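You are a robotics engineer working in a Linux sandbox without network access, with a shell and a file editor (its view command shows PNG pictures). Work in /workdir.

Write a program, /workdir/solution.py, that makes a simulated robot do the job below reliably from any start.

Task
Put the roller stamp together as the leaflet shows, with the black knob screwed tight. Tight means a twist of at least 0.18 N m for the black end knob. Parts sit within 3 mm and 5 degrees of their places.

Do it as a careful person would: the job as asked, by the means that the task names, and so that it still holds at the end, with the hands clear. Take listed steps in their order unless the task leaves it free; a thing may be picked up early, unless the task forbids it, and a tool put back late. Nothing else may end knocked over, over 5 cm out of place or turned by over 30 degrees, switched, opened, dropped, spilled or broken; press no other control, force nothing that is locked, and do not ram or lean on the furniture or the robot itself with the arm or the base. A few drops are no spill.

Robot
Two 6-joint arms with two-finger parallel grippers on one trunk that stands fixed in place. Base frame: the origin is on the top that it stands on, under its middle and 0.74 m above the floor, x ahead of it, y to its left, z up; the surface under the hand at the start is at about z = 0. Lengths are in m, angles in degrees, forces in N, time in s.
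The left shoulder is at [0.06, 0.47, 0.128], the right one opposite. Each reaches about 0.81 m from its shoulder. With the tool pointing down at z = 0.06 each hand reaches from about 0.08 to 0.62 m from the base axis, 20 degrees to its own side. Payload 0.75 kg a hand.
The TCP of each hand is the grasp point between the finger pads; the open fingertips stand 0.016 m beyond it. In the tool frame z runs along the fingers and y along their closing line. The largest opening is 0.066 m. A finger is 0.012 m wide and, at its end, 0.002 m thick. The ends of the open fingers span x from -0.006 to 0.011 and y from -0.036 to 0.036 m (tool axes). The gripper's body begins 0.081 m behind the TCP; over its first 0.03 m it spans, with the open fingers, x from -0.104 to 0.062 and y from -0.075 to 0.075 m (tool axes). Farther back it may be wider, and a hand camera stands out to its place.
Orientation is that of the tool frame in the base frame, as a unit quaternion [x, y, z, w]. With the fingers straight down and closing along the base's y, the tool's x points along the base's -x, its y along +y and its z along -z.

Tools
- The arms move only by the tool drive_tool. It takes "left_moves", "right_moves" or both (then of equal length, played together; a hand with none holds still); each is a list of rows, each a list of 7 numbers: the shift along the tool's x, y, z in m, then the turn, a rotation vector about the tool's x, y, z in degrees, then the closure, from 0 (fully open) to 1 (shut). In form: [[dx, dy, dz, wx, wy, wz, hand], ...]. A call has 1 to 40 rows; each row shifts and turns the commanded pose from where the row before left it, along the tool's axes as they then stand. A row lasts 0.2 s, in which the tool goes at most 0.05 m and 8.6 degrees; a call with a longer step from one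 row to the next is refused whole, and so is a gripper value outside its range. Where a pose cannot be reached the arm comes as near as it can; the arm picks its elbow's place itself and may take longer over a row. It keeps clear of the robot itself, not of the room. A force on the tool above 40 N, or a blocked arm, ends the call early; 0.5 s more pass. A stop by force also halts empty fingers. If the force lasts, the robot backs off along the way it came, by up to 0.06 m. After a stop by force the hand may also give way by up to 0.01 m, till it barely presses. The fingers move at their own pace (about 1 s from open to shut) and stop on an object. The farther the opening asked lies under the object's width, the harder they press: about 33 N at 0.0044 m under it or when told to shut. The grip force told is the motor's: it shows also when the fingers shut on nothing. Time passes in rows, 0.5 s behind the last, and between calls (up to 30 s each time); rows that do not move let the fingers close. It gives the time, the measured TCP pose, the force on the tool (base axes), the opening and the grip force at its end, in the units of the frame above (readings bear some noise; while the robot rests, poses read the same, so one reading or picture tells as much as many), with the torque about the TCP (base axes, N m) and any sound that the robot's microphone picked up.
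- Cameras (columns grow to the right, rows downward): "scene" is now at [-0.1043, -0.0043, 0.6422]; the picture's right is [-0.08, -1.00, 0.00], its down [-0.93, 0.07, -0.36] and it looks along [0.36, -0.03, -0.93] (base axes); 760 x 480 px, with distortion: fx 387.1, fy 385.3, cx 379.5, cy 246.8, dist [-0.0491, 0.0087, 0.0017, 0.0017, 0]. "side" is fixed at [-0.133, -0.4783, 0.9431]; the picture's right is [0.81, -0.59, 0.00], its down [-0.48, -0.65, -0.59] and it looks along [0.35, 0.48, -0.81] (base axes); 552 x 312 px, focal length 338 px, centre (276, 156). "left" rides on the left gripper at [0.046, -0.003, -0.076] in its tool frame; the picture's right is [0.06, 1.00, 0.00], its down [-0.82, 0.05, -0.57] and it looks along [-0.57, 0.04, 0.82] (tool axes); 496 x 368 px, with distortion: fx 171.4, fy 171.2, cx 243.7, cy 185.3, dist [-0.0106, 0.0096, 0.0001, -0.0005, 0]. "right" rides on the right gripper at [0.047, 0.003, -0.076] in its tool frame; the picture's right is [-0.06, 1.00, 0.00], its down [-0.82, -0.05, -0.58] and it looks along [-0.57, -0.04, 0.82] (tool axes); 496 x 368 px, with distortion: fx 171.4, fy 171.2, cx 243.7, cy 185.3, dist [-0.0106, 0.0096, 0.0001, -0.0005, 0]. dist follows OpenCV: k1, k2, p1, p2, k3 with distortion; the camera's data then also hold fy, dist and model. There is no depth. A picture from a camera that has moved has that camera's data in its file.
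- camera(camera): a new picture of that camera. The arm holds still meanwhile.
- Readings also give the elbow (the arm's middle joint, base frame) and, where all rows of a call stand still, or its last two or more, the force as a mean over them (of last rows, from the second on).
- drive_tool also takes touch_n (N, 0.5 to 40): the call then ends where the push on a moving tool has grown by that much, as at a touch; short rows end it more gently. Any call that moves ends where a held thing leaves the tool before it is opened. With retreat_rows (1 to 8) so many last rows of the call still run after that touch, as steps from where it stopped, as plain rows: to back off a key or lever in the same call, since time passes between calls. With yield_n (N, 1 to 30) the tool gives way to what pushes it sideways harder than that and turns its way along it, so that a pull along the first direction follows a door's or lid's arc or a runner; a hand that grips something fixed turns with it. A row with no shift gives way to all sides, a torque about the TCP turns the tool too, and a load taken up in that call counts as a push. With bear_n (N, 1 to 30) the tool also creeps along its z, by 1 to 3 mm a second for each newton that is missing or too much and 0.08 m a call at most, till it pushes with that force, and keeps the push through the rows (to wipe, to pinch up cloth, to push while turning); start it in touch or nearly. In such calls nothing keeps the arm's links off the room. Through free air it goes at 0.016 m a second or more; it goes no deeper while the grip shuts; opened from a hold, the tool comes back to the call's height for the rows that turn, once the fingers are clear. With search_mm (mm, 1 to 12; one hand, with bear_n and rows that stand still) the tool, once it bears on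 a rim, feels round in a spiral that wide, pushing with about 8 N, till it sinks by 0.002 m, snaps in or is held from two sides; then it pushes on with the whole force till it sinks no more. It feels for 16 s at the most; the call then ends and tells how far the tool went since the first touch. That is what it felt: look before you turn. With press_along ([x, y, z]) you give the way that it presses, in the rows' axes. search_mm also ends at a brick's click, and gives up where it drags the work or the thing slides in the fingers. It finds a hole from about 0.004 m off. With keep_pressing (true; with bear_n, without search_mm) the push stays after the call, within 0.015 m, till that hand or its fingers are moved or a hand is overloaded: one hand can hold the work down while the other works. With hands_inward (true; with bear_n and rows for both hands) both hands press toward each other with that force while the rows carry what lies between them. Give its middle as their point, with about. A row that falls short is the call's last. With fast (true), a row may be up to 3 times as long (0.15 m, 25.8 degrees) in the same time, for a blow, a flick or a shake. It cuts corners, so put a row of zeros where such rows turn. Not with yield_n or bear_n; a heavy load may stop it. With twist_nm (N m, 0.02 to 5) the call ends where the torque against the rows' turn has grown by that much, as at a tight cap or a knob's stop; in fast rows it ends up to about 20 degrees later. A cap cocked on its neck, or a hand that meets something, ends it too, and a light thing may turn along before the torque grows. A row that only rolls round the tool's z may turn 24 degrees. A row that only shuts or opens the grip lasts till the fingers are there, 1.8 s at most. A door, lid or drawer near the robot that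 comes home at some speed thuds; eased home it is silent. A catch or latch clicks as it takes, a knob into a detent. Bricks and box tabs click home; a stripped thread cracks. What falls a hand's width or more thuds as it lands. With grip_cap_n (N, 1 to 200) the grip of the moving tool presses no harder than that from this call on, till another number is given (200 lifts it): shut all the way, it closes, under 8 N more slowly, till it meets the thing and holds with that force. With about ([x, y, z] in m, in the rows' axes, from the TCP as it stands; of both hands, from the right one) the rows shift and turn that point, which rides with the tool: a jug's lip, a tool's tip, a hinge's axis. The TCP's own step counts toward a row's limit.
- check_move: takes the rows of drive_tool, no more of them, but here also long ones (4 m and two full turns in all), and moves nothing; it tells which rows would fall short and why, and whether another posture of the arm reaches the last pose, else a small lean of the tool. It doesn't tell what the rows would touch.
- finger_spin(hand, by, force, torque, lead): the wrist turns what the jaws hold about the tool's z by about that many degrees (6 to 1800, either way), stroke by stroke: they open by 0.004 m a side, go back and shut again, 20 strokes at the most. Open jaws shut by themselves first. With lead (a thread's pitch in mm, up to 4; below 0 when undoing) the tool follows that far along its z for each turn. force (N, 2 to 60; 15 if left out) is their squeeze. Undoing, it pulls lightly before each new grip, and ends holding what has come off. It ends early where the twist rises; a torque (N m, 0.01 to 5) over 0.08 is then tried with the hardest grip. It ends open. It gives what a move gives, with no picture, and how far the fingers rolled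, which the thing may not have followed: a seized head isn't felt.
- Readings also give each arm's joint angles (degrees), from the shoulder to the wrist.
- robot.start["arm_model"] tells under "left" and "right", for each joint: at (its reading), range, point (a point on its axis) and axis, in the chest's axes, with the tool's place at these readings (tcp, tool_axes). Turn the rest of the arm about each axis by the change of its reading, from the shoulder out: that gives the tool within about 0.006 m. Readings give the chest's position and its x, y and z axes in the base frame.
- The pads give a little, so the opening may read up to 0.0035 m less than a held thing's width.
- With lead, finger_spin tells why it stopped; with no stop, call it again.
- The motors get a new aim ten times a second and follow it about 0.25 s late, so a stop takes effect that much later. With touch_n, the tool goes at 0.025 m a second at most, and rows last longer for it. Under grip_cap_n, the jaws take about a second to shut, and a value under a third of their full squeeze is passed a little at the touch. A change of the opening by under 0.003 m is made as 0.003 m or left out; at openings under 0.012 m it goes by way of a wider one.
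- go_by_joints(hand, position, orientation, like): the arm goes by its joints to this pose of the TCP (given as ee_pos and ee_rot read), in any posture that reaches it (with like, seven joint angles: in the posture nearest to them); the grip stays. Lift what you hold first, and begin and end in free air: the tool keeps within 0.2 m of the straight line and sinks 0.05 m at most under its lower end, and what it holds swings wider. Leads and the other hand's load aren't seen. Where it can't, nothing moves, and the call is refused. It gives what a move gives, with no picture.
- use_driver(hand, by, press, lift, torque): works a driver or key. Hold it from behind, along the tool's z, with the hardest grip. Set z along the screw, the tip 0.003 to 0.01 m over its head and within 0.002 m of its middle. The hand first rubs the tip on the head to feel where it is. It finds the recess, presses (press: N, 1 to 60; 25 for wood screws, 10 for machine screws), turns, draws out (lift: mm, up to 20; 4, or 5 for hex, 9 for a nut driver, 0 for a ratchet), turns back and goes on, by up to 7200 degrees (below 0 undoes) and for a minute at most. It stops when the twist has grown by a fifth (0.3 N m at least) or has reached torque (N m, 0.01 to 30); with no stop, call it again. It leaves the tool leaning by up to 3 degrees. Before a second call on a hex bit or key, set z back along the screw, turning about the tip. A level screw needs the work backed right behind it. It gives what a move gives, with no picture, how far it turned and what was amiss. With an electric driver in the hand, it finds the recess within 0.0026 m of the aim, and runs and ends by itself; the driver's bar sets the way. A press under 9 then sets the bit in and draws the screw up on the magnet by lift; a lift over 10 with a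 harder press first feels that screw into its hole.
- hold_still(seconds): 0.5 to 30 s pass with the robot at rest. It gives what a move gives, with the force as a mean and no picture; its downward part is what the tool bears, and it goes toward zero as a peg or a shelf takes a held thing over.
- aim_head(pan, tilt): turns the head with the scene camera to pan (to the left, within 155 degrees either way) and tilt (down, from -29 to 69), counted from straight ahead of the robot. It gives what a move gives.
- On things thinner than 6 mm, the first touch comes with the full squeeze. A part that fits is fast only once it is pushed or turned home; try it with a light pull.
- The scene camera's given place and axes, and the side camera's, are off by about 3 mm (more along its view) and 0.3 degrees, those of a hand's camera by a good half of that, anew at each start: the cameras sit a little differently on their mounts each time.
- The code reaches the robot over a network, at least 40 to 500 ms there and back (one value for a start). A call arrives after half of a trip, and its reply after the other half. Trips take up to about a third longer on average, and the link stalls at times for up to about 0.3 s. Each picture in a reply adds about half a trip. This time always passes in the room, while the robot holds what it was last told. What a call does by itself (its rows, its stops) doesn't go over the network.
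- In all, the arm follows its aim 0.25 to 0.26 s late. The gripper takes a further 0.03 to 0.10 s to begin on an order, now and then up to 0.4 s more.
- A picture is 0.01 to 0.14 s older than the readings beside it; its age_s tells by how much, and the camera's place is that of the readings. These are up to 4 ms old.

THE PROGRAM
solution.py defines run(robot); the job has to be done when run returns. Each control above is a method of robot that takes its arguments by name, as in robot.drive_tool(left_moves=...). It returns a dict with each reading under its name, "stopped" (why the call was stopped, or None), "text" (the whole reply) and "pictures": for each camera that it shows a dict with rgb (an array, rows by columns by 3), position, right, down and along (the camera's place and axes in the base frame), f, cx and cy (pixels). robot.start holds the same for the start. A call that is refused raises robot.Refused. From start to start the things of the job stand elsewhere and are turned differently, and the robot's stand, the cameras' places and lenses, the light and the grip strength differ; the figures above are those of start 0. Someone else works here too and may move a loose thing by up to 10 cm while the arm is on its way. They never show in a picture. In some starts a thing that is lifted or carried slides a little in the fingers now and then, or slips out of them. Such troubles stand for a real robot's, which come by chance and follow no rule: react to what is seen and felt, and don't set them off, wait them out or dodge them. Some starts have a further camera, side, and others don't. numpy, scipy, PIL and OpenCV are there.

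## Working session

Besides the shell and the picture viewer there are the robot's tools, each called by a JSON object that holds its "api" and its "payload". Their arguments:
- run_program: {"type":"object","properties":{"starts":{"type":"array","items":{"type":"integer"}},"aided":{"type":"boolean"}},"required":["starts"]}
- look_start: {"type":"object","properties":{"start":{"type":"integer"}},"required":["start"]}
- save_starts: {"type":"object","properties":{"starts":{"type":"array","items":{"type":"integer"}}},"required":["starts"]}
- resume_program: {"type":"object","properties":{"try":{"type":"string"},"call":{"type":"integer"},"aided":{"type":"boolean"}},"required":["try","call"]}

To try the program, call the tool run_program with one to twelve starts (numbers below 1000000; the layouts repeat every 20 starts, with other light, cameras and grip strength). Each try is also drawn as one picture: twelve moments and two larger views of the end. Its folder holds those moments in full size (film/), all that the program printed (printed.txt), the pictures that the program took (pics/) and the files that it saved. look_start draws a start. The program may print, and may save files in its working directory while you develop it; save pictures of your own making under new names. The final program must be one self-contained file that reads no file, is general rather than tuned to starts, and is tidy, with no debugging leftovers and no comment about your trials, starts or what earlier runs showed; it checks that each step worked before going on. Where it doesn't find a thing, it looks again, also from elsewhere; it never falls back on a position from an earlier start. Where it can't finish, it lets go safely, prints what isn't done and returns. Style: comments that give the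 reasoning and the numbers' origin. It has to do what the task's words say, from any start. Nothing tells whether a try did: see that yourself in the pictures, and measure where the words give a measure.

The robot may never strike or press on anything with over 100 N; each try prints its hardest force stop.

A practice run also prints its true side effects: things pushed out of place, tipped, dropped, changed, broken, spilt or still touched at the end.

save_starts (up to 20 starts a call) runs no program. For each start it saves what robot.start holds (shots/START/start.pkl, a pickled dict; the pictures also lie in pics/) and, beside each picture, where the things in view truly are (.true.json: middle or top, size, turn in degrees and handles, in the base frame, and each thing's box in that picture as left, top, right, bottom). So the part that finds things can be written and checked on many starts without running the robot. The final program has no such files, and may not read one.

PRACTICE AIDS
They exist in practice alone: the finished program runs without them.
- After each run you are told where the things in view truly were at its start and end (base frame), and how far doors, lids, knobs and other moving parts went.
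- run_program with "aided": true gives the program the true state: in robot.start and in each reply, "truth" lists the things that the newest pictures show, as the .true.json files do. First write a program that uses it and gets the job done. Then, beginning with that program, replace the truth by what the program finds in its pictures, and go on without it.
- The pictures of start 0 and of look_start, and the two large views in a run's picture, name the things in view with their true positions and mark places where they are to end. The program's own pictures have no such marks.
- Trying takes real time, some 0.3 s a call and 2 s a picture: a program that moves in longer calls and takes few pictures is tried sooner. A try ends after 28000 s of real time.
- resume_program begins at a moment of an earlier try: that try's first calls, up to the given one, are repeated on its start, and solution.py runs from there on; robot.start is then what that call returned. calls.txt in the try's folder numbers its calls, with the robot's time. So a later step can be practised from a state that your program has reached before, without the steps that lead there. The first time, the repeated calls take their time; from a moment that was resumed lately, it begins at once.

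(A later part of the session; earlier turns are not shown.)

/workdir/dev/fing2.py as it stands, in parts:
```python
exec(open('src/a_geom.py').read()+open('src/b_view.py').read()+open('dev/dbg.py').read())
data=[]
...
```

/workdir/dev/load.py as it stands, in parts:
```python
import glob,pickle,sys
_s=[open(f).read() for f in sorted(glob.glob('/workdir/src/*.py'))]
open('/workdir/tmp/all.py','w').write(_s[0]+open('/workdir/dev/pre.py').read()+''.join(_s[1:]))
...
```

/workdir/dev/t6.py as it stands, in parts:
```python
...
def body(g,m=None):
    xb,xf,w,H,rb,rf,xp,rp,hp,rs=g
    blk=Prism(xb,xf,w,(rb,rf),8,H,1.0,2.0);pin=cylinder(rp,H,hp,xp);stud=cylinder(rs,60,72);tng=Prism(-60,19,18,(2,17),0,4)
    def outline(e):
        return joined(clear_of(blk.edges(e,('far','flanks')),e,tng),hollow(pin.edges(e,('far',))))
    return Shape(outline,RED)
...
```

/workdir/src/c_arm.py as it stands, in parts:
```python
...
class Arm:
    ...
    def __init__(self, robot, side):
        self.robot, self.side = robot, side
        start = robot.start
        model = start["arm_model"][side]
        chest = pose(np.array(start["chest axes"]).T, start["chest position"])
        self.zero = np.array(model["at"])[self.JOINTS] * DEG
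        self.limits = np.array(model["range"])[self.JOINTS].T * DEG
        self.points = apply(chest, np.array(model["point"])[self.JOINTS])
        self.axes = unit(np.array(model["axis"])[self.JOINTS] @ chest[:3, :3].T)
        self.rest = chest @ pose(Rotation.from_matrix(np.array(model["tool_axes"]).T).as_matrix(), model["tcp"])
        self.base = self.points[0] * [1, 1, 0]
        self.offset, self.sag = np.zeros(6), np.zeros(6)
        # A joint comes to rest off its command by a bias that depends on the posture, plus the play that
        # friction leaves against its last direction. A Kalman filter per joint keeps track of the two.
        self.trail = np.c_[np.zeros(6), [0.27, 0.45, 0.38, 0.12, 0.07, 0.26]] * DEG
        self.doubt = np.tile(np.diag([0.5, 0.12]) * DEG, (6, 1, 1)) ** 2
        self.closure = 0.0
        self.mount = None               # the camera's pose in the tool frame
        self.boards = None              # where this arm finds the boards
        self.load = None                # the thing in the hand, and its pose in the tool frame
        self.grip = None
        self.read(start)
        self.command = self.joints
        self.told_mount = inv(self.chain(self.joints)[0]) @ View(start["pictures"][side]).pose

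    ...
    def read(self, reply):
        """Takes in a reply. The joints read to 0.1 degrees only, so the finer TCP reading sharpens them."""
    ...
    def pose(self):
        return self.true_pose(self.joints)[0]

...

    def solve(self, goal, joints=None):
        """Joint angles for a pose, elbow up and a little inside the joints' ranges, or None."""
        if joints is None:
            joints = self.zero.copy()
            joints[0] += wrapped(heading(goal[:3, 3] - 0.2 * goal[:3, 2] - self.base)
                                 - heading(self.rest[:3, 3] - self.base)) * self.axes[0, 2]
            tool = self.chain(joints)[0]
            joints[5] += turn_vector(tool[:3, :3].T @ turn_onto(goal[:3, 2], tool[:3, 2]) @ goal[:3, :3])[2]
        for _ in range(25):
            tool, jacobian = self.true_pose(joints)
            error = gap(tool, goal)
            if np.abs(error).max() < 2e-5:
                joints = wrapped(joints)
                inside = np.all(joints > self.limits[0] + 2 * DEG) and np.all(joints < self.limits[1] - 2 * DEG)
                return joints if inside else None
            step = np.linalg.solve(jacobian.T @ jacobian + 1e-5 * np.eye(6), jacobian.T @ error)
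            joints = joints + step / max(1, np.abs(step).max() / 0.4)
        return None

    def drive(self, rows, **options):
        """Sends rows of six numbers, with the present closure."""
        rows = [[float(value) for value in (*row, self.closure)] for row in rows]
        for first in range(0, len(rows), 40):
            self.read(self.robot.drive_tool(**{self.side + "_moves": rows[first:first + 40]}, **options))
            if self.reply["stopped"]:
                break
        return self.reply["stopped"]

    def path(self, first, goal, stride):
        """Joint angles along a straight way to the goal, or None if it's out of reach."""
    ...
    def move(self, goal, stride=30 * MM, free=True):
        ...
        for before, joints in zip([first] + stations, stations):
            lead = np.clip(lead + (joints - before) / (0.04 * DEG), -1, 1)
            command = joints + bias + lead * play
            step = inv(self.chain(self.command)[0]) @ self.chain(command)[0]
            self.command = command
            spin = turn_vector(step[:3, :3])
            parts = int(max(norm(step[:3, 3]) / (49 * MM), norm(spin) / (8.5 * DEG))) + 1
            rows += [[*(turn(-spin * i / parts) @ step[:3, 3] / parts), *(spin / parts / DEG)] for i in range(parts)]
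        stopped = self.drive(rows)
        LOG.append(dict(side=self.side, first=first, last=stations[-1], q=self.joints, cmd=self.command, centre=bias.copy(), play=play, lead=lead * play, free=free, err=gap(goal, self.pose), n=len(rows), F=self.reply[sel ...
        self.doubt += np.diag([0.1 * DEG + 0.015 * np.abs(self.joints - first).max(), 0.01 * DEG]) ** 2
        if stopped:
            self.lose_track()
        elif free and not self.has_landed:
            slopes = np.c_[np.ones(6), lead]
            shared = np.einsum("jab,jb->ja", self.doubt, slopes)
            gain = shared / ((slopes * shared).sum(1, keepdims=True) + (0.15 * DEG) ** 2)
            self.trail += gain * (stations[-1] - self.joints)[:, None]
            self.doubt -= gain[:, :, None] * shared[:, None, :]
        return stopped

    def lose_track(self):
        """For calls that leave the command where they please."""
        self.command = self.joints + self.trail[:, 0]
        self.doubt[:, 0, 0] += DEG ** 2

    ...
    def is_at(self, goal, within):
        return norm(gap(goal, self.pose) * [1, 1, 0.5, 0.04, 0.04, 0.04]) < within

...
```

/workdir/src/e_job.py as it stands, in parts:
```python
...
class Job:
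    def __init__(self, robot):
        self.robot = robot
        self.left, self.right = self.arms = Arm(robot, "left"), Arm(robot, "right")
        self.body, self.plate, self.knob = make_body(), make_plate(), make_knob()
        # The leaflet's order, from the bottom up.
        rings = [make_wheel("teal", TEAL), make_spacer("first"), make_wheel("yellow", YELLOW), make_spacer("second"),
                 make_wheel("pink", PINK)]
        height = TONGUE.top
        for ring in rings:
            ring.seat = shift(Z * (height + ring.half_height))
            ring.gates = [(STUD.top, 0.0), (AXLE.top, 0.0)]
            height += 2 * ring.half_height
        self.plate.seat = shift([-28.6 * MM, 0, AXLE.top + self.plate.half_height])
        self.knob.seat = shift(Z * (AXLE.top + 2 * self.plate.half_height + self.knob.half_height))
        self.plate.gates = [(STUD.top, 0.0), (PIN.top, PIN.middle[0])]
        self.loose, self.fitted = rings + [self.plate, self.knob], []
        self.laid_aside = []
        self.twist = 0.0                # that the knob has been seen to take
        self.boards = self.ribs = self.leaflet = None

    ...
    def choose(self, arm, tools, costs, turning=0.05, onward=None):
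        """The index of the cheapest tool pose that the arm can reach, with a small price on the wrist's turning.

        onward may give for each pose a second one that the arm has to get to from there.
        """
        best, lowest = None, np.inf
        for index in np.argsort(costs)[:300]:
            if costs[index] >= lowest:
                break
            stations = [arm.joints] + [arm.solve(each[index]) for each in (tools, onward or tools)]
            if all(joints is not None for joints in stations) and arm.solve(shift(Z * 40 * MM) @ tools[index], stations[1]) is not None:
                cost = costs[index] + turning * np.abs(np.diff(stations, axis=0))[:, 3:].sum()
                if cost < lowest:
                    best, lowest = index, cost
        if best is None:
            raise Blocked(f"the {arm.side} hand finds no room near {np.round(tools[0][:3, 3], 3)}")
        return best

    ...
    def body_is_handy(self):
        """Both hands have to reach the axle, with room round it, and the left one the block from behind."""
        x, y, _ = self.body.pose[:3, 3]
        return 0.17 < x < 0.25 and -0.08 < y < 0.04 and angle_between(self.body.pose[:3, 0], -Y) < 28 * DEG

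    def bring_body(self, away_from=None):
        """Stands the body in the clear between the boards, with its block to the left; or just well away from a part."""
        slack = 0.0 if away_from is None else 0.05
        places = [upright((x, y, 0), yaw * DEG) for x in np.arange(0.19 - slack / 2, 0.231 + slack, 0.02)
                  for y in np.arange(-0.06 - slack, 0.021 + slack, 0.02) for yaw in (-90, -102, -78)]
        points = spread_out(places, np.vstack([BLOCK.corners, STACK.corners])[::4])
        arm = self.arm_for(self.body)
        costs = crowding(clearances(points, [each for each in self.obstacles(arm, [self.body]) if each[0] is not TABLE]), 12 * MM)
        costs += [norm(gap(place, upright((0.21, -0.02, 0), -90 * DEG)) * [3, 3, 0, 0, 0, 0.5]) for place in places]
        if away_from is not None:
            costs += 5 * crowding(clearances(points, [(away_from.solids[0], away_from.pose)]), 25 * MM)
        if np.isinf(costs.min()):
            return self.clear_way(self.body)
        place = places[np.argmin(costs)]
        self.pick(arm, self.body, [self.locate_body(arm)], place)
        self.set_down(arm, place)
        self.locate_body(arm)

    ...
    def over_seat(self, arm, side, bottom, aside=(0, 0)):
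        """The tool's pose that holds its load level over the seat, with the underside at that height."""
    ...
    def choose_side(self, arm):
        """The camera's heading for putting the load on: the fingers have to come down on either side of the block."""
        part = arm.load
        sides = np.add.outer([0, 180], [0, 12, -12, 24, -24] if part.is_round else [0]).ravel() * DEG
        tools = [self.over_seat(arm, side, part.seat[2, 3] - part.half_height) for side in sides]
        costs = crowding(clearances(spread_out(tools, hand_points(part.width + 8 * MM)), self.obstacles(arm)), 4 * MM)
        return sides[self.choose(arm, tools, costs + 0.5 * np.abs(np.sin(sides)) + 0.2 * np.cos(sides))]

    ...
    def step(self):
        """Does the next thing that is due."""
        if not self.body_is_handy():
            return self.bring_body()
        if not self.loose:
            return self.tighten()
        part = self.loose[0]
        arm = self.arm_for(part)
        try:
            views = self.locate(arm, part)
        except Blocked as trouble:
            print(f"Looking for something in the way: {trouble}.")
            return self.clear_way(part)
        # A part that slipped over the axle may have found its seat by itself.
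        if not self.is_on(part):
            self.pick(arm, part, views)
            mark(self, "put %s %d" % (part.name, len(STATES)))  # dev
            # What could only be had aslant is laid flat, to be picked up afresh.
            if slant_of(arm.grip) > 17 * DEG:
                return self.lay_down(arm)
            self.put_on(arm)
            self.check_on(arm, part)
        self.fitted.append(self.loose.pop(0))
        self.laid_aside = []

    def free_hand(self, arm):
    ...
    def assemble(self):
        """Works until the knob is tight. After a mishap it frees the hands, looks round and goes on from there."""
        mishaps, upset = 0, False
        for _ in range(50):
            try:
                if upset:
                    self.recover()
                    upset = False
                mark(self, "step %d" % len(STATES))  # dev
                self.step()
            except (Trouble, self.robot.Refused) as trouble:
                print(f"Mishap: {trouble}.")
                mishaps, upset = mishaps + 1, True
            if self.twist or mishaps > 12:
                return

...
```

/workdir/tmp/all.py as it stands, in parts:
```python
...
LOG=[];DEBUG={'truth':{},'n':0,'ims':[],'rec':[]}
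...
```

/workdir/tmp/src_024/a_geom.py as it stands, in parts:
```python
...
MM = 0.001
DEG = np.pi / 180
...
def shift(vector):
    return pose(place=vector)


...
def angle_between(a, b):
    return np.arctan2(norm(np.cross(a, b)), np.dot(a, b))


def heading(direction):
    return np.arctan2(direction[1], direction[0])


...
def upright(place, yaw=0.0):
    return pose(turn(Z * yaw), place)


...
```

```bash
cd /workdir && cat > dev/ed.py <<'E'
def sub(p,a,b,n=1):
    p='/workdir/src/'+{'a':'a_geom.py','b':'b_view.py','c':'c_arm.py','d':'d_things.py','e':'e_job.py'}[p]
    s=open(p).read();assert s.count(a)>=1,(p,a);assert n is None or s.count(a)==n,(s.count(a),a);open(p,'w').write(s.replace(a,b))
E
python - <<'E'
exec(open('/workdir/dev/ed.py').read())
sub('c','''        self.limits = np.array(model["range"])[self.JOINTS].T * DEG
''','''        self.limits = np.array(model["range"])[self.JOINTS].T * DEG
        self.limits[0, 4] = 6 * DEG     # drive_tool can't take the wrist through its straight posture
''')
sub('c','''        self.trail = np.c_[np.zeros(6), [0.27, 0.45, 0.38, 0.12, 0.07, 0.26]] * DEG
        self.doubt = np.tile(np.diag([0.5, 0.12]) * DEG, (6, 1, 1)) ** 2
''','''        self.trail = np.c_[np.zeros(6), [0.27, 0.45, 0.38, 0.12, 0.07, 0.26]] * DEG
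        self.doubt = np.tile(np.diag([0.5, 0.12]) * DEG, (6, 1, 1)) ** 2
''')
sub('c','''    def solve(self, goal, joints=None):
        """Joint angles for a pose, elbow up and a little inside the joints' ranges, or None."""''','''    def solve(self, goal, joints=None, margin=DEG):
        """Joint angles for a pose, elbow up and that far inside the joints' ranges, or None."""''')
sub('c','''                inside = np.all(joints > self.limits[0] + 2 * DEG) and np.all(joints < self.limits[1] - 2 * DEG)
                return joints if inside else None''','''                return joints if np.all((joints > self.limits[0] + margin) & (joints < self.limits[1] - margin)) else None''')
sub('c','''        stopped = self.drive(rows)
        LOG''','''        stopped = self.drive(rows)
        if not stopped and ("out of reach" in self.reply["text"] or not self.is_at(goal, 40 * MM)):
            stopped = "it fell short"
        LOG''')
sub('c','''            self.trail += gain * (stations[-1] - self.joints)[:, None]
''','''            self.trail += gain * np.clip(stations[-1] - self.joints, -3 * DEG, 3 * DEG)[:, None]
            self.trail = np.clip(self.trail, [-6 * DEG, 0], [6 * DEG, DEG])
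''')
sub('c','''        """For calls that leave the command where they please."""
        self.command = self.joints + self.trail[:, 0]
''','''        """A call that ends early leaves the command where the arm has got to."""
        self.command, self.trail[:, 0] = self.joints, 0.0
''')
sub('c','''            if self.reply["stopped"]:
                break''','''            if self.reply["stopped"] or "out of reach" in self.reply["text"]:
                return self.reply["stopped"] or "it fell short"''')
sub('c','''        return self.reply["stopped"]

    def path''','''        return None

    def path''')
sub('c','''        if not stopped and ("out of reach" in self.reply["text"] or not self.is_at(goal, 40 * MM)):
            stopped = "it fell short"
''','''        if not stopped and not self.is_at(goal, 40 * MM):
            stopped = "it went astray"
''')
sub('c','"""Sends rows of six numbers, with the present closure."""','"""Sends rows of six numbers, with the present closure. Tells why they ended early, if they did."""')
sub('e','''            stations = [arm.joints] + [arm.solve(each[index]) for each in (tools, onward or tools)]
            if all(joints is not None for joints in stations) and arm.solve(shift(Z * 40 * MM) @ tools[index], stations[1]) is not None:
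                cost = costs[index] + turning * np.abs(np.diff(stations, axis=0))[:, 3:].sum()
''','''            # The margin is for what later measurements change.
            stations = [arm.solve(shift(Z * rise) @ each[index], margin=7 * DEG)
                        for each in ([tools, onward] if onward else [tools]) for rise in (0.05, 0.0)]
            if all(joints is not None for joints in stations):
                cost = costs[index] + turning * np.abs(np.diff([arm.joints] + stations[1::2], axis=0))[:, 3:].sum()
''')
sub('e','''        best, lowest = None, np.inf
        for index in np.argsort(costs)[:300]:''','''        best, lowest = None, np.inf
        # Once things keep going wrong, the costs are shaken a little, so that the same choice isn't made again.
        costs = costs + self.chance.uniform(0, 0.2 * np.clip(self.setbacks - 1, 0, 4), len(costs))
        for index in np.argsort(costs)[:300]:''')
sub('e','''        self.laid_aside = []
        self.twist = 0.0 ''','''        self.laid_aside = []
        self.setbacks, self.chance = 0, np.random.default_rng(0)        # mishaps since the last part went on
        self.twist = 0.0 ''')
sub('e','''        self.fitted.append(self.loose.pop(0))
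        self.laid_aside = []
''','''        self.fitted.append(self.loose.pop(0))
        self.laid_aside, self.setbacks = [], 0
''')
sub('e','''                mishaps, upset = mishaps + 1, True
''','''                mishaps, self.setbacks, upset = mishaps + 1, self.setbacks + 1, True
''')
sub('e','''        tools = [self.over_seat(arm, side, part.seat[2, 3] - part.half_height) for side in sides]
''','''        # Fingertips that stand out under the part land first; it drops the last millimetres then.
        tools = [self.over_seat(arm, side, part.seat[2, 3] - part.half_height + 4 * MM) for side in sides]
''')
sub('e','''        """Both hands have to reach the axle, with room round it, and the left one the block from behind."""
        x, y, _ = self.body.pose[:3, 3]
        return 0.17 < x < 0.25 and -0.08 < y < 0.04 and angle_between(self.body.pose[:3, 0], -Y) < 28 * DEG
''','''        """Both hands have to reach the axle, with room round it, and the left one the block from behind.

        With the body's heading above -89 degrees, the left wrist would be nearly straight for that.
        """
        x, y, _ = self.body.pose[:3, 3]
        return 0.17 < x < 0.25 and -0.08 < y < 0.04 and -118 * DEG < heading(self.body.pose[:3, 0]) < -89 * DEG
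''')
sub('e','for yaw in (-90, -102, -78)]','for yaw in (-100, -110)]')
sub('e','upright((0.21, -0.02, 0), -90 * DEG)','upright((0.21, -0.02, 0), -100 * DEG)')
E
grep -n "def choose" -A22 src/e_job.py | sed -n 1,26p; grep -n "limits" src/*.py
```

```text
129:    def choose(self, arm, tools, costs, turning=0.05, onward=None):
130-        """The index of the cheapest tool pose that the arm can reach, with a small price on the wrist's turning.
131-
132-        onward may give for each pose a second one that the arm has to get to from there.
133-        """
134-        best, lowest = None, np.inf
135-        # Once things keep going wrong, the costs are shaken a little, so that the same choice isn't made again.
136-        costs = costs + self.chance.uniform(0, 0.2 * np.clip(self.setbacks - 1, 0, 4), len(costs))
137-        for index in np.argsort(costs)[:300]:
138-            if costs[index] >= lowest:
139-                break
140-            # The margin is for what later measurements change.
141-            stations = [arm.solve(shift(Z * rise) @ each[index], margin=7 * DEG)
142-                        for each in ([tools, onward] if onward else [tools]) for rise in (0.05, 0.0)]
143-            if all(joints is not None for joints in stations):
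144-                cost = costs[index] + turning * np.abs(np.diff([arm.joints] + stations[1::2], axis=0))[:, 3:].sum()
145-                if cost < lowest:
146-                    best, lowest = index, cost
147-        if best is None:
148-            raise Blocked(f"the {arm.side} hand finds no room near {np.round(tools[0][:3, 3], 3)}")
149-        return best
150-
151-    def look(self, arm):
--
526:    def choose_side(self, arm):
527-        """The camera's heading for putting the load on: the fingers have to come down on either side of the block."""
src/c_arm.py:52:        self.limits = np.array(model["range"])[self.JOINTS].T * DEG
src/c_arm.py:53:        self.limits[0, 4] = 6 * DEG     # drive_tool can't take the wrist through its straight posture
src/c_arm.py:121:                return joints if np.all((joints > self.limits[0] + margin) & (joints < self.limits[1] - margin)) else None
src/e_job.py:671:            if joints is None or joints[5] + STROKE > arm.limits[1, 5] - 8 * DEG:
```

```bash
cd /workdir; ls; ls src dev runs; wc -l src/*.py
```

```text
dev
pics
runs
shots
solution.py
src
start0
tmp
dev:
backl.py
build.py
col.py
dbg.py
e1.py
e2.py
e3.py
e4.py
ed.py
fing.py
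fing2.py
fitbody.py
fitkin.py
fitplay.py
go.py
k1.py
k2.py
k3.py
k4.py
kf.py
kin.py
lag.py
lay.py
lg.py
lib0.py
lib1.py
load.py
mont.py
mv.py
off.py
ov.py
pre.py
r1.py
r10.py
r2.py
r3.py
r4.py
r5.py
r6.py
r7.py
r8.py
r9.py
t1.py
t10.py
t11.py
t12.py
t13.py
t2.py
t3.py
t4.py
t5.py
t6.py
t7.py
t8.py
t9.py
vis0.py
z1.py
z2.py
z3.py
z4.py

runs:
002_start3
003_start5
004_start13
005_start1
005_start6
005_start8
005_start9
006_start1
007_start1
008_start1
009_start1
010_start1
011_start1
012_start1
013_start1
014_start1
015_start1
016_start1
017_start1
018_start1
019_start1
020_start1
021_start1
022_start1
023_start1
024_start0
024_start17
024_start4
025_start17
026_start17
027_start17
028_start5
028_start6
029_start11
029_start14
029_start16
029_start19
030_start16

src:
a_geom.py
b_view.py
c_arm.py
d_things.py
e_job.py
   79 src/a_geom.py
  258 src/b_view.py
  262 src/c_arm.py
  257 src/d_things.py
  886 src/e_job.py
 1742 total
```

```bash
cd /workdir; cat src/a_*.py src/b_*.py
```

```text
import contextlib
import copy

import cv2
import numpy as np
from scipy import ndimage
from scipy.optimize import least_squares
from scipy.spatial.transform import Rotation

MM = 0.001
DEG = np.pi / 180
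X, Y, Z = np.eye(3)
inv = np.linalg.inv
norm = np.linalg.norm


# ---------------------------------------------------------------- geometry

def unit(v):
    return v / np.maximum(norm(v, axis=-1, keepdims=True), 1e-12)


def pose(rotation=np.eye(3), place=(0, 0, 0)):
    matrix = np.eye(4)
    matrix[:3, :3], matrix[:3, 3] = rotation, place
    return matrix


def shift(vector):
    return pose(place=vector)


def turn(vector):
    """Rotation matrix of a rotation vector."""
    return cv2.Rodrigues(np.asarray(vector, float))[0]


def turn_vector(rotation):
    return Rotation.from_matrix(rotation).as_rotvec()


def turn_onto(a, b):
    """The smallest rotation that takes direction a to direction b."""
    return turn(unit(np.cross(a, b)) * angle_between(a, b))


def angle_between(a, b):
    return np.arctan2(norm(np.cross(a, b)), np.dot(a, b))


def heading(direction):
    return np.arctan2(direction[1], direction[0])


def wrapped(angle):
    return (angle + np.pi) % (2 * np.pi) - np.pi


def apply(matrix, points):
    return np.asarray(points) @ matrix[:3, :3].T + matrix[:3, 3]


def moved(matrix, step):
    """The pose shifted by step[:3] and turned about its own origin by step[3:], both in base axes."""
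    return pose(turn(step[3:6]) @ matrix[:3, :3], matrix[:3, 3] + step[:3])


def gap(start, end):
    """The step that moved() needs to get from one pose to another."""
    return np.r_[end[:3, 3] - start[:3, 3], turn_vector(end[:3, :3] @ start[:3, :3].T)]


def upright(place, yaw=0.0):
    return pose(turn(Z * yaw), place)


def pointing_down(camera_side, lean=0.0):
    """Tool axes with the fingers down and the camera toward a heading; lean swings the tips to the camera's side."""
    return turn(Z * camera_side) @ np.diag([1.0, -1.0, -1.0]) @ turn(Y * lean)


# ---------------------------------------------------------------- pictures

def tint(red, green, blue, spread, palest=0.55):
    """A test for a material by its share of each colour, which shadows leave alone and gloss only pales."""
    hue = np.array([red, green, blue], np.float32) - 1 / 3

    def likeness(rgb):
        off = (rgb + 0.01) / (rgb.sum(-1, keepdims=True) + 0.03) - 1 / 3
        depth = np.clip(off @ hue / max(hue @ hue, 1e-9), palest, 1.4)
        return np.exp(-0.5 * ((off - depth[..., None] * hue) ** 2).sum(-1) / spread ** 2)
    return likeness


def ramp(value, zero, one):
    return np.clip((value - zero) / (one - zero), 0, 1)


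# Colours as measured with the table set to (1, 1, 1).
TEAL = tint(0.15, 0.41, 0.44, 0.035, 0.65)
YELLOW = tint(0.47, 0.39, 0.14, 0.025, 0.75)
PINK = tint(0.43, 0.24, 0.33, 0.022, 0.65)
RED = tint(0.57, 0.24, 0.19, 0.025, 0.45)
FELT = tint(0.297, 0.359, 0.344, 0.014, 0.9)
WOOD = tint(0.39, 0.345, 0.265, 0.015, 0.7)
GREY = tint(1 / 3, 1 / 3, 1 / 3, 0.025)


def WHITE(rgb):
    return GREY(rgb) * ramp(rgb.min(-1), 0.15, 0.5)


def BLACK(rgb):
    return ramp(rgb.max(-1), 0.48, 0.28)


def GLOSSY_BLACK(rgb):
    """Gloss makes the knob as bright as the felt, but never as green."""
    red, green = rgb[..., 0], rgb[..., 1]
    return ramp(rgb.max(-1), 0.65, 0.4) * ramp((green - red) / (green + red + 0.15), 0.08, 0.04)


class View:
    """A picture in the table's white, with the camera's lens and pose."""

    def __init__(self, picture):
        rgb = picture["rgb"].astype(np.float32)
        sample = rgb[::4, ::4].reshape(-1, 3)
        pale = sample.min(1)
        self.rgb = rgb / np.median(sample[pale >= np.percentile(pale, 80)], axis=0).astype(np.float32)
        axes = np.array([picture["right"], picture["down"], picture["along"]]).T
        self.pose = pose(Rotation.from_matrix(axes).as_matrix(), picture["position"])
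        self.lens = np.array([[picture["f"], 0, picture["cx"]],
                              [0, picture.get("fy", picture["f"]), picture["cy"]], [0, 0, 1.0]])
        self.bend = np.array(picture.get("dist", np.zeros(5)), float)
        self.covered = np.zeros(rgb.shape[:2], np.uint8)

    @property
    def eye(self):
        return self.pose[:3, 3]

    def pixels(self, points):
        """Where points of the base frame show; those far outside the field of view land off the picture."""
        local = (np.asarray(points) - self.eye) @ self.pose[:3, :3]
        depth = np.maximum(local[..., 2], 1e-4)
        x, y = np.clip(local[..., 0] / depth, -2.5, 2.5), np.clip(local[..., 1] / depth, -2.5, 2.5)
        k1, k2, p1, p2, k3 = self.bend
        r2 = np.minimum(x * x + y * y, 3.5)
        scale = 1 + r2 * (k1 + r2 * (k2 + r2 * k3))
        bent = np.stack([x * scale + 2 * p1 * x * y + p2 * (r2 + 2 * x * x),
                         y * scale + 2 * p2 * x * y + p1 * (r2 + 2 * y * y)], -1)
        return bent * np.diag(self.lens)[:2] + self.lens[:2, 2]

    def colours(self, pixels):
        """Colours at a 2-D array of pixel places."""
        return cv2.remap(self.rgb, pixels.astype(np.float32), None, cv2.INTER_LINEAR, borderMode=cv2.BORDER_REPLICATE)

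    def shows(self, pixels):
        """Which pixel places lie in the picture and not behind something known."""
        height, width = self.covered.shape
        column, row = np.round(pixels[..., 0]).astype(int), np.round(pixels[..., 1]).astype(int)
        inside = (column > 2) & (column < width - 3) & (row > 2) & (row < height - 3)
        return inside & (self.covered[np.clip(row, 0, height - 1), np.clip(column, 0, width - 1)] == 0)

    def paint(self, mask, points, margin=0):
        """Marks the convex hull of the points in a mask of the picture's size."""
        hull = cv2.convexHull(np.round(self.pixels(points) * 16).astype(np.int32))
        cv2.fillConvexPoly(mask, hull, 1, shift=4)
        if margin:
            cv2.polylines(mask, [hull], True, 1, 2 * margin, shift=4)
        return mask


# ---------------------------------------------------------------- outlines and their fit

def beyond(a, b):
    """Signed distance from the quadrant in which a and b are both negative."""
    return np.hypot(np.maximum(a, 0), np.maximum(b, 0)) + np.minimum(np.maximum(a, b), 0)


class Prism:
    """An upright solid over a rectangle with rounded corners; a circle is the limiting case. Sizes in mm."""

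    def __init__(self, back, front, half_width, radii, bottom, top, bevel=0.0, pitch=1.5):
        corners = [(front - radii[1], 1, radii[1]), (back + radii[0], 1, radii[0]),
                   (back + radii[0], -1, radii[0]), (front - radii[1], -1, radii[1])]
        angles = np.linspace(0, 90 * DEG, 25) + np.arange(4)[:, None] * 90 * DEG
        path = np.concatenate([x + 1j * side * (half_width - radius) + (radius - bevel) * np.exp(1j * arc)
                               for (x, side, radius), arc in zip(corners, angles)])
        path, angles = np.r_[path, path[0]], np.r_[angles.ravel(), 360 * DEG]
        length = np.r_[0, np.cumsum(np.abs(np.diff(path)))]
        marks = np.linspace(0, length[-1], max(20, int(length[-1] / pitch)), endpoint=False)
        path, angles = np.interp(marks, length, path), np.interp(marks, length, angles)
        self.rim = np.c_[path.real, path.imag, 0 * marks] * MM
        self.outward = np.c_[np.cos(angles), np.sin(angles), 0 * marks]
        self.bottom, self.top, self.bevel = (bottom + bevel) * MM, (top - bevel) * MM, bevel * MM
        self.corners = np.vstack([self.rim + self.outward * self.bevel + Z * z * MM for z in (bottom, top)])
        self.middle = np.array([back + front, 0, bottom + top]) * MM / 2
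        self.half, self.radii = np.array([front - back, 2 * half_width, top - bottom]) * MM / 2, np.array(radii) * MM

    def distance(self, points):
        """How far the points are from the solid; below zero inside it."""
        points = points - self.middle
        radius = np.where(points[..., 0] < 0, *self.radii)
        x, y, above = np.moveaxis(np.abs(points) - self.half, -1, 0)
        beside = beyond(x + radius, y + radius) - radius
        return beyond(beside, above)

    def edges(self, eye, kinds):
        """Points on the edges seen from the eye, and for each the direction out of the solid, across the sight line.

        Kinds: 'far' and 'near' halves of the top's rim, the 'foot', and the two 'flanks' of the silhouette.
        """
        facing = ((eye - self.rim) * self.outward).sum(1) > 0
        along = np.cross(Z, self.outward)
        above, below = eye[2] > self.top, eye[2] < self.bottom
        top, foot = self.rim + Z * self.top, self.rim + Z * self.bottom
        flanks = np.flatnonzero(facing != np.roll(facing, 1))
        heights = np.arange(self.bottom + MM, self.top - 0.5 * MM, 1.5 * MM)
        lines = {"far": (top[facing != above], along[facing != above] * (1 if above else -1)),
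                 "near": (top[facing & above], along[facing & above]),
                 "foot": (foot[facing != below], along[facing != below] * (-1 if below else 1)),
                 "flanks": ((self.rim[flanks, None] + Z * heights[:, None]).reshape(-1, 3),
                            np.repeat(np.where(facing[flanks], -1, 1), len(heights))[:, None] * Z)}
        points, tangents = (np.vstack([lines[kind][i] for kind in kinds]) for i in (0, 1))
        across = unit(np.cross(tangents, eye - points))
        return points + across * self.bevel, across

    def blocks(self, eye, points):
        """Which sight lines from the eye through the points meet the solid."""
        rays = points - eye
        normals = np.vstack([self.outward, Z, -Z])
        room = np.r_[((self.rim - eye) * self.outward).sum(1), self.top - eye[2], eye[2] - self.bottom] + self.bevel
        speed = rays @ normals.T
        with np.errstate(divide="ignore", invalid="ignore"):
            at = room / speed
        return np.where(speed < 0, at, 0).max(1) < np.where(speed > 0, at, np.inf).min(1)


def cylinder(radius, bottom, top, x=0.0):
    return Prism(x - radius, x + radius, radius, (radius, radius), bottom, top)


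TOP = ("far", "near")
SILHOUETTE = ("far", "foot", "flanks")


def joined(*pieces):
    return tuple(np.vstack(column) for column in zip(*pieces))


def hollow(piece):
    """An outline with its material on the other side: a hole, or a pin in front of the material."""
    return piece[0], -piece[1]


def clear_of(piece, eye, *solids):
    keep = ~np.any([solid.blocks(eye, piece[0] + piece[1] * 0.5 * MM) for solid in solids], axis=0)
    return piece[0][keep], piece[1][keep]


def match_edges(view, shape, placed, reach, slide=(0.0, 0.0)):
    """Seeks the picture's edge across each visible point of an outline, up to reach pixels away.

    An edge is a peak of the colour gradient that has the shape's material just inside it.
    Returns the points (base frame), their outward directions scaled to pixels per metre, the search
    directions in the picture, the offsets found (pixels) and the edges' strengths (0 to 1).
    """
    points, across = shape.outline(apply(inv(placed), view.eye))
    points, across = apply(placed, points), across @ placed[:3, :3].T
    pixels = view.pixels(points)
    stretch = (view.pixels(points + across * 1e-5) - pixels) / 1e-5
    pixels += slide
    seen = view.shows(pixels) | shape.in_hand
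    points, across, pixels, stretch = points[seen], across[seen], pixels[seen], stretch[seen]
    way = unit(stretch)
    if not seen.any():
        return points, across, way, np.zeros(0), np.zeros(0)
    steps = np.arange(-reach - 3, reach + 3.01, 0.25)
    colours = view.colours(pixels[:, None] + steps[:, None] * way[:, None])
    slope = 4 * norm(ndimage.gaussian_filter1d(colours, 2.5, axis=1, order=1, mode="nearest"), axis=2)
    before, here, after = slope[:, 11:-13], slope[:, 12:-12], slope[:, 13:-11]
    strength = here / (here + shape.contrast) * shape.material(colours[:, 4:-20]) * ((here >= before) & (here > after))
    best = np.arange(len(points)), np.argmax(strength * np.exp(-0.5 * (steps[12:-12] / reach) ** 2), axis=1)
    summit = 0.5 * (before - after)[best] / np.minimum((before - 2 * here + after)[best], -1e-6)
    offsets = steps[12:-12][best[1]] + 0.25 * np.clip(summit, -0.5, 0.5)
    return points, across * norm(stretch, axis=1)[:, None], way, offsets, strength[best]


class Fit:
    """The pose at which a shape's outline lies on the edges in one or more views.

    prior is the expected pose and spread its uncertainty (x, y, z, and turns about them). The last view
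    is the reference; each earlier one may slide by about a pixel, the error left in its camera's pose.
    """

    def __init__(self, views, shape, prior, spread, reaches=(8, 5, 3, 2, 1.5), start=None):
        self.pose = prior if start is None else start
        extras = np.zeros((len(views), 3))
        # Per view: the slide, and a blur's outward push on all edges (pixels).
        stiffness = np.tile([1 / 1.0, 1 / 1.0, 1 / 0.2], (len(views), 1))
        stiffness[-1, :2] = 1e3
        stiffness = np.r_[1 / np.asarray(spread), stiffness.ravel()]
        for reach in reaches:
            self.matches = [match_edges(view, shape, self.pose, reach, extra[:2]) for view, extra in zip(views, extras)]
            rows = []
            for i, (points, across, way, offsets, strength) in enumerate(self.matches):
                own = np.zeros((len(points), len(views), 3))
                own[:, i] = np.c_[way, np.ones(len(points))]
                rows.append(np.c_[across, np.cross(points - self.pose[:3, 3], across),
                                  own.reshape(len(points), extras.size), offsets - extras[i, 2], strength])
            rows = np.vstack(rows)
            slopes, offsets, strength = rows[:, :-2], rows[:, -2], rows[:, -1]
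            state = np.r_[gap(prior, self.pose), extras.ravel()]
            step = np.zeros(len(state))
            for scale in reach * np.array([0.7, 0.5, 0.35, 0.25, 0.25]):
                # Neighbouring points err together, so each counts as good to twice the scale only.
                weights = strength / (1 + ((offsets - slopes @ step) / scale) ** 2) ** 2 / (2 * scale) ** 2
                normal = slopes.T @ (slopes * weights[:, None]) + np.diag(stiffness ** 2)
                step = np.linalg.solve(normal, slopes.T @ (weights * offsets) - stiffness ** 2 * state)
            self.pose = moved(self.pose, step)
            extras += step[6:].reshape(-1, 3)
        self.count = len(offsets)
        self.extras = extras  # dev
        self.score = np.sum(strength * np.exp(-0.5 * ((offsets - slopes @ step) / 0.5) ** 2)) / max(self.count, 30)
        self.spread = np.sqrt(np.diag(inv(normal))[:6])  # dev


class Shape:
    """What a thing looks like: its outline as seen from an eye in its own frame, and its material.

    An edge counts half if its colour changes by the contrast per pixel. The knob shows faintly on the dark felt.
    """

    def __init__(self, outline, material, in_hand=False):
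        self.outline, self.material, self.in_hand = outline, material, in_hand
        self.contrast = 0.03 if material is GLOSSY_BLACK else 0.08
```

```bash
cd /workdir; cat src/c_*.py
```

```text
# ---------------------------------------------------------------- the arm

OPEN = 66 * MM                  # the largest opening
TIP = 16.3 * MM                 # the fingertips' ends along the tool's z
PAD = 3 * MM                    # the middle of a fingertip along the tool's x


def finger_lines(width, side):
    """Three straight edges of a finger that its camera sees, as pairs of ends in the tool frame."""
    ends = np.array([[[-20.0, 5.1, -35.0], [-2.7, 0.3, 13.0]],
                     [[0.0, 0.0, 16.3], [5.5, 0.0, 16.3]],
                     [[8.3, 5.5, 13.0], [13.7, 15.2, -12.0]]]) * MM
    return (ends + Y * width / 2) * [1, side, 1]


def fingers_shape(width):
    def outline(eye):
        pieces = []
        for side in (1, -1):
            for (start, end), count in zip(finger_lines(width, side), (25, 10, 20)):
                points = np.linspace(start, end, count)
                pieces.append((points, unit(np.cross((start - end) * side, eye - points))))
        return joined(*pieces)
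    return Shape(outline, BLACK)


def hand_points(width):
    """Points all over the hand in the tool frame: the tapered fingers, then rail, bracket, camera and wrist."""
    points = [(x, side * (y + width / MM / 2), TIP / MM - depth)
              for depth in (0, 4, 9, 15, 22, 30, 40, 52, 66) for side in (1, -1)
              for x in np.linspace(-2 - 0.37 * depth, 8 + 0.25 * depth, 3) for y in (0.1 * depth, 3 + 0.42 * depth)]
    points += [(x, side * y, z) for side in (1, -1)
               for x, y, z in ((22, 75, -81), (-22, 75, -81), (22, 75, -111), (-22, 75, -111), (0, 0, -81), (22, 35, -81),
                               (-22, 35, -81), (-104, 38, -83), (-104, 0, -83), (-120, 38, -125), (-120, 0, -125),
                               (-65, 38, -105), (62, 12, -80), (48, 12, -72), (40, 40, -200), (-40, 40, -200))]
    return np.array(points) * MM


class Arm:
    """One arm. Poses here are true ones: the motors' readings corrected by what the hand's camera has shown."""

    JOINTS = [0, 1, 3, 4, 5, 6]         # the third of the seven readings is a dummy

    def __init__(self, robot, side):
        self.robot, self.side = robot, side
        start = robot.start
        model = start["arm_model"][side]
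        chest = pose(np.array(start["chest axes"]).T, start["chest position"])
        self.zero = np.array(model["at"])[self.JOINTS] * DEG
        self.limits = np.array(model["range"])[self.JOINTS].T * DEG
        self.limits[0, 4] = 6 * DEG     # drive_tool can't take the wrist through its straight posture
        self.points = apply(chest, np.array(model["point"])[self.JOINTS])
        self.axes = unit(np.array(model["axis"])[self.JOINTS] @ chest[:3, :3].T)
        self.rest = chest @ pose(Rotation.from_matrix(np.array(model["tool_axes"]).T).as_matrix(), model["tcp"])
        self.base = self.points[0] * [1, 1, 0]
        self.offset, self.sag = np.zeros(6), np.zeros(6)
        # A joint comes to rest off its command by a bias that depends on the posture, plus the play that
        # friction leaves against its last direction. A Kalman filter per joint keeps track of the two.
        self.trail = np.c_[np.zeros(6), [0.27, 0.45, 0.38, 0.12, 0.07, 0.26]] * DEG
        self.doubt = np.tile(np.diag([0.5, 0.12]) * DEG, (6, 1, 1)) ** 2
        self.closure = 0.0
        self.mount = None               # the camera's pose in the tool frame
        self.boards = None              # where this arm finds the boards
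        self.load = None                # the thing in the hand, and its pose in the tool frame
        self.grip = None
        self.read(start)
        self.command = self.joints
        self.told_mount = inv(self.chain(self.joints)[0]) @ View(start["pictures"][side]).pose

    def chain(self, joints):
        """The tool's pose at these joint angles, and its Jacobian."""
        rotation, place, axes, points = np.eye(3), np.zeros(3), [], []
        for axis, point, angle in zip(self.axes, self.points, joints - self.zero):
            axes.append(rotation @ axis)
            points.append(rotation @ point + place)
            rotation = rotation @ turn(axis * angle)
            place = points[-1] - rotation @ point
        tool = pose(rotation, place) @ self.rest
        return tool, np.c_[np.cross(axes, tool[:3, 3] - np.array(points)), axes].T

    def true_pose(self, joints):
        """Each joint is off by a constant, and bends with the lever that gravity has on it."""
        return self.chain(joints + self.offset + self.sag * self.chain(joints)[1][2])

    def read(self, reply):
        """Takes in a reply. The joints read to 0.1 degrees only, so the finer TCP reading sharpens them."""
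        self.reply = reply
        note_sound(reply)  # dev
        self.width = reply[self.side + "_gripper_width"]
        joints = np.array(reply[self.side + "_joint angles"])[self.JOINTS] * DEG
        told = pose(Rotation.from_quat(reply[self.side + "_ee_rot"]).as_matrix(), reply[self.side + "_ee_pos"])
        tool, jacobian = self.chain(joints)
        trust = np.repeat([10.0, 0.7], 3)
        self.joints = joints + np.linalg.lstsq(np.vstack([jacobian * trust[:, None], np.eye(6)]),
                                               np.r_[gap(tool, told) * trust, np.zeros(6)], rcond=None)[0]

    @property
    def pose(self):
        return self.true_pose(self.joints)[0]

    @property
    def has_landed(self):
        """The joints' friction reads as up to 5 N upward; more means that the hand rests on something."""
        return self.reply[self.side + "_ft_force"][2] > 6

    def solve(self, goal, joints=None, margin=DEG):
        """Joint angles for a pose, elbow up and that far inside the joints' ranges, or None."""
        if joints is None:
            joints = self.zero.copy()
            joints[0] += wrapped(heading(goal[:3, 3] - 0.2 * goal[:3, 2] - self.base)
                                 - heading(self.rest[:3, 3] - self.base)) * self.axes[0, 2]
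            tool = self.chain(joints)[0]
            joints[5] += turn_vector(tool[:3, :3].T @ turn_onto(goal[:3, 2], tool[:3, 2]) @ goal[:3, :3])[2]
        for _ in range(25):
            tool, jacobian = self.true_pose(joints)
            error = gap(tool, goal)
            if np.abs(error).max() < 2e-5:
                joints = wrapped(joints)
                return joints if np.all((joints > self.limits[0] + margin) & (joints < self.limits[1] - margin)) else None
            step = np.linalg.solve(jacobian.T @ jacobian + 1e-5 * np.eye(6), jacobian.T @ error)
            joints = joints + step / max(1, np.abs(step).max() / 0.4)
        return None

    def drive(self, rows, **options):
        """Sends rows of six numbers, with the present closure. Tells why they ended early, if they did."""
        rows = [[float(value) for value in (*row, self.closure)] for row in rows]
        for first in range(0, len(rows), 40):
            self.read(self.robot.drive_tool(**{self.side + "_moves": rows[first:first + 40]}, **options))
            if self.reply["stopped"] or "out of reach" in self.reply["text"]:
                return self.reply["stopped"] or "it fell short"
        return None

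    def path(self, first, goal, stride):
        """Joint angles along a straight way to the goal, or None if it's out of reach."""
        start, last = self.true_pose(first)[0][:3, 3], self.solve(goal)
        if last is None:
            return None
        count = int(max(norm(goal[:3, 3] - start) / stride, np.abs(last - first).max() / (6 * DEG))) + 1
        stations = []
        for share in np.linspace(0, 1, count + 1)[1:]:
            # The orientation follows the joints' own way, so the wrist never turns through its stop.
            between = first + share * (last - first)
            joints = self.solve(pose(self.true_pose(between)[0][:3, :3], start + share * (goal[:3, 3] - start)), between)
            stations.append(between if joints is None else joints)
        return stations

    def move(self, goal, stride=30 * MM, free=True):
        """One straight move, with each joint's command led by what it will trail. Tells whether it was stopped.

        Only moves that are known to end in free air teach the filter: it would take a contact for a bias.
        """
        first, rows = self.joints, []
        stations = self.path(first, goal, stride)
        if stations is None:
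            raise Trouble(f"the {self.side} hand can't reach {np.round(goal[:3, 3], 3)}")
        bias, play = self.trail[:, 0], np.maximum(self.trail[:, 1], 0.03 * DEG)
        lead = np.clip((self.command - first - bias) / play, -1, 1)
        for before, joints in zip([first] + stations, stations):
            lead = np.clip(lead + (joints - before) / (0.04 * DEG), -1, 1)
            command = joints + bias + lead * play
            step = inv(self.chain(self.command)[0]) @ self.chain(command)[0]
            self.command = command
            spin = turn_vector(step[:3, :3])
            parts = int(max(norm(step[:3, 3]) / (49 * MM), norm(spin) / (8.5 * DEG))) + 1
            rows += [[*(turn(-spin * i / parts) @ step[:3, 3] / parts), *(spin / parts / DEG)] for i in range(parts)]
        stopped = self.drive(rows)
        if not stopped and not self.is_at(goal, 40 * MM):
            stopped = "it went astray"
        LOG.append(dict(side=self.side, first=first, last=stations[-1], q=self.joints, cmd=self.command, centre=bias.copy(), play=play, lead=lead * play, free=free, err=gap(goal, self.pose), n=len(rows), F=self.reply[self.side + "_ft_force"], M=self.reply[self.side + "_torque"], t=self.reply["time"]))  # dev
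        self.doubt += np.diag([0.1 * DEG + 0.015 * np.abs(self.joints - first).max(), 0.01 * DEG]) ** 2
        if stopped:
            self.lose_track()
        elif free and not self.has_landed:
            slopes = np.c_[np.ones(6), lead]
            shared = np.einsum("jab,jb->ja", self.doubt, slopes)
            gain = shared / ((slopes * shared).sum(1, keepdims=True) + (0.15 * DEG) ** 2)
            self.trail += gain * np.clip(stations[-1] - self.joints, -3 * DEG, 3 * DEG)[:, None]
            self.trail = np.clip(self.trail, [-6 * DEG, 0], [6 * DEG, DEG])
            self.doubt -= gain[:, :, None] * shared[:, None, :]
        return stopped

    def lose_track(self):
        """A call that ends early leaves the command where the arm has got to."""
        self.command, self.trail[:, 0] = self.joints, 0.0
        self.doubt[:, 0, 0] += DEG ** 2

    def go(self, goal, within=2 * MM, stride=30 * MM):
        """Moves until the tool is that near to the goal (in height, where it's softest, twice that) or has landed."""
        for _ in range(6):
            stopped = self.move(goal, stride)
            if stopped:
                raise Trouble(f"the {self.side} hand was stopped: {stopped}")
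            if self.is_at(goal, within) or self.has_landed:
                break

    def is_at(self, goal, within):
        return norm(gap(goal, self.pose) * [1, 1, 0.5, 0.04, 0.04, 0.04]) < within

    def roll(self, angle, **options):
        """Turns the last joint alone, which leaves the others where friction holds them. Tells whether it was stopped."""
        count = int(abs(angle) / (15 * DEG)) + 1
        stopped = self.drive([[0, 0, 0, 0, 0, angle / count / DEG]] * count + [np.zeros(6)] * 2, **options)
        self.command = self.command + [0, 0, 0, 0, 0, angle]
        if stopped:
            self.lose_track()
        return stopped

    def set_fingers(self, width):
        self.closure = float(np.clip(1 - width / OPEN, 0, 1))
        self.drive([np.zeros(6)] * 2)

    def look(self):
        """A picture of the hand's camera, at its true pose and with the fingers marked as covering it."""
        reply = self.robot.camera(camera=self.side)
        note_truth(reply)  # dev
        view = View(reply["pictures"][self.side])
        # The arm creeps a little even at rest; the camera's told pose says where it has got to.
        tool, jacobian = self.chain(self.joints)
        self.joints = self.joints + np.linalg.solve(jacobian, gap(tool, view.pose @ inv(self.told_mount)))
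        if self.mount is None:
            # The camera sits a millimetre or two off its told place; the fingers in its picture show how.
            view.pose = self.told_mount
            fingers = Fit([view], fingers_shape(self.width), np.eye(4), [2 * MM] * 3 + [0.2 * DEG] * 3,
                          (12, 8, 5, 3, 2, 1.5))
            self.mount = inv(fingers.pose) @ view.pose
        view.pose, view.joints, view.tool = self.pose @ self.mount, self.joints, self.pose
        for side in (1, -1):
            root = np.array([[-25, 8, -50], [25, 20, -35], [30, 30, -40], [0, 60, -60]]) * MM + Y * self.width / 2
            tip = np.array([[7.7, 0, 16.3]]) * MM + Y * self.width / 2
            corners = np.vstack([finger_lines(self.width, side).reshape(-1, 3), np.vstack([root, tip]) * [1, side, 1]])
            view.paint(view.covered, apply(self.pose, corners), 3)
        return view

    def calibrate(self, sightings, boards):
        """Fits the joints' offsets and sag, and the boards' places, to edges of the boards seen from many postures.

        A sighting holds the joints, a board's index, points on that board and the planes through the camera's
        eye on which they were seen (normals in camera axes).
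        """
        spread = np.r_[[1 * DEG] * 3, [3 * DEG] * 3, [0.7 * DEG] * 6, np.tile([2.5 * MM, 2.5 * MM, 0.5 * DEG], len(boards))]

        def residuals(scaled):
            values = scaled * spread
            self.offset, self.sag = values[:6], values[6:12]
            placed = [moved(board, np.r_[x, y, 0, 0, 0, yaw]) for board, (x, y, yaw) in zip(boards, values[12:].reshape(-1, 3))]
            self.boards = placed
            misses = [(unit(apply(inv(self.true_pose(joints)[0] @ self.mount) @ placed[index], points)) * normals).sum(1)
                      for joints, index, points, normals in sightings]
            return np.r_[np.concatenate(misses) / (0.3 * DEG), scaled]

        best = least_squares(residuals, np.zeros(len(spread)), loss="soft_l1", max_nfev=12)
        return np.median(np.abs(residuals(best.x)[:-len(spread)])) * 0.3 * DEG


class Trouble(Exception):
    """A step didn't work."""


class Blocked(Trouble):
    """A part can't be seen or got at, perhaps because another one is in the way."""
```

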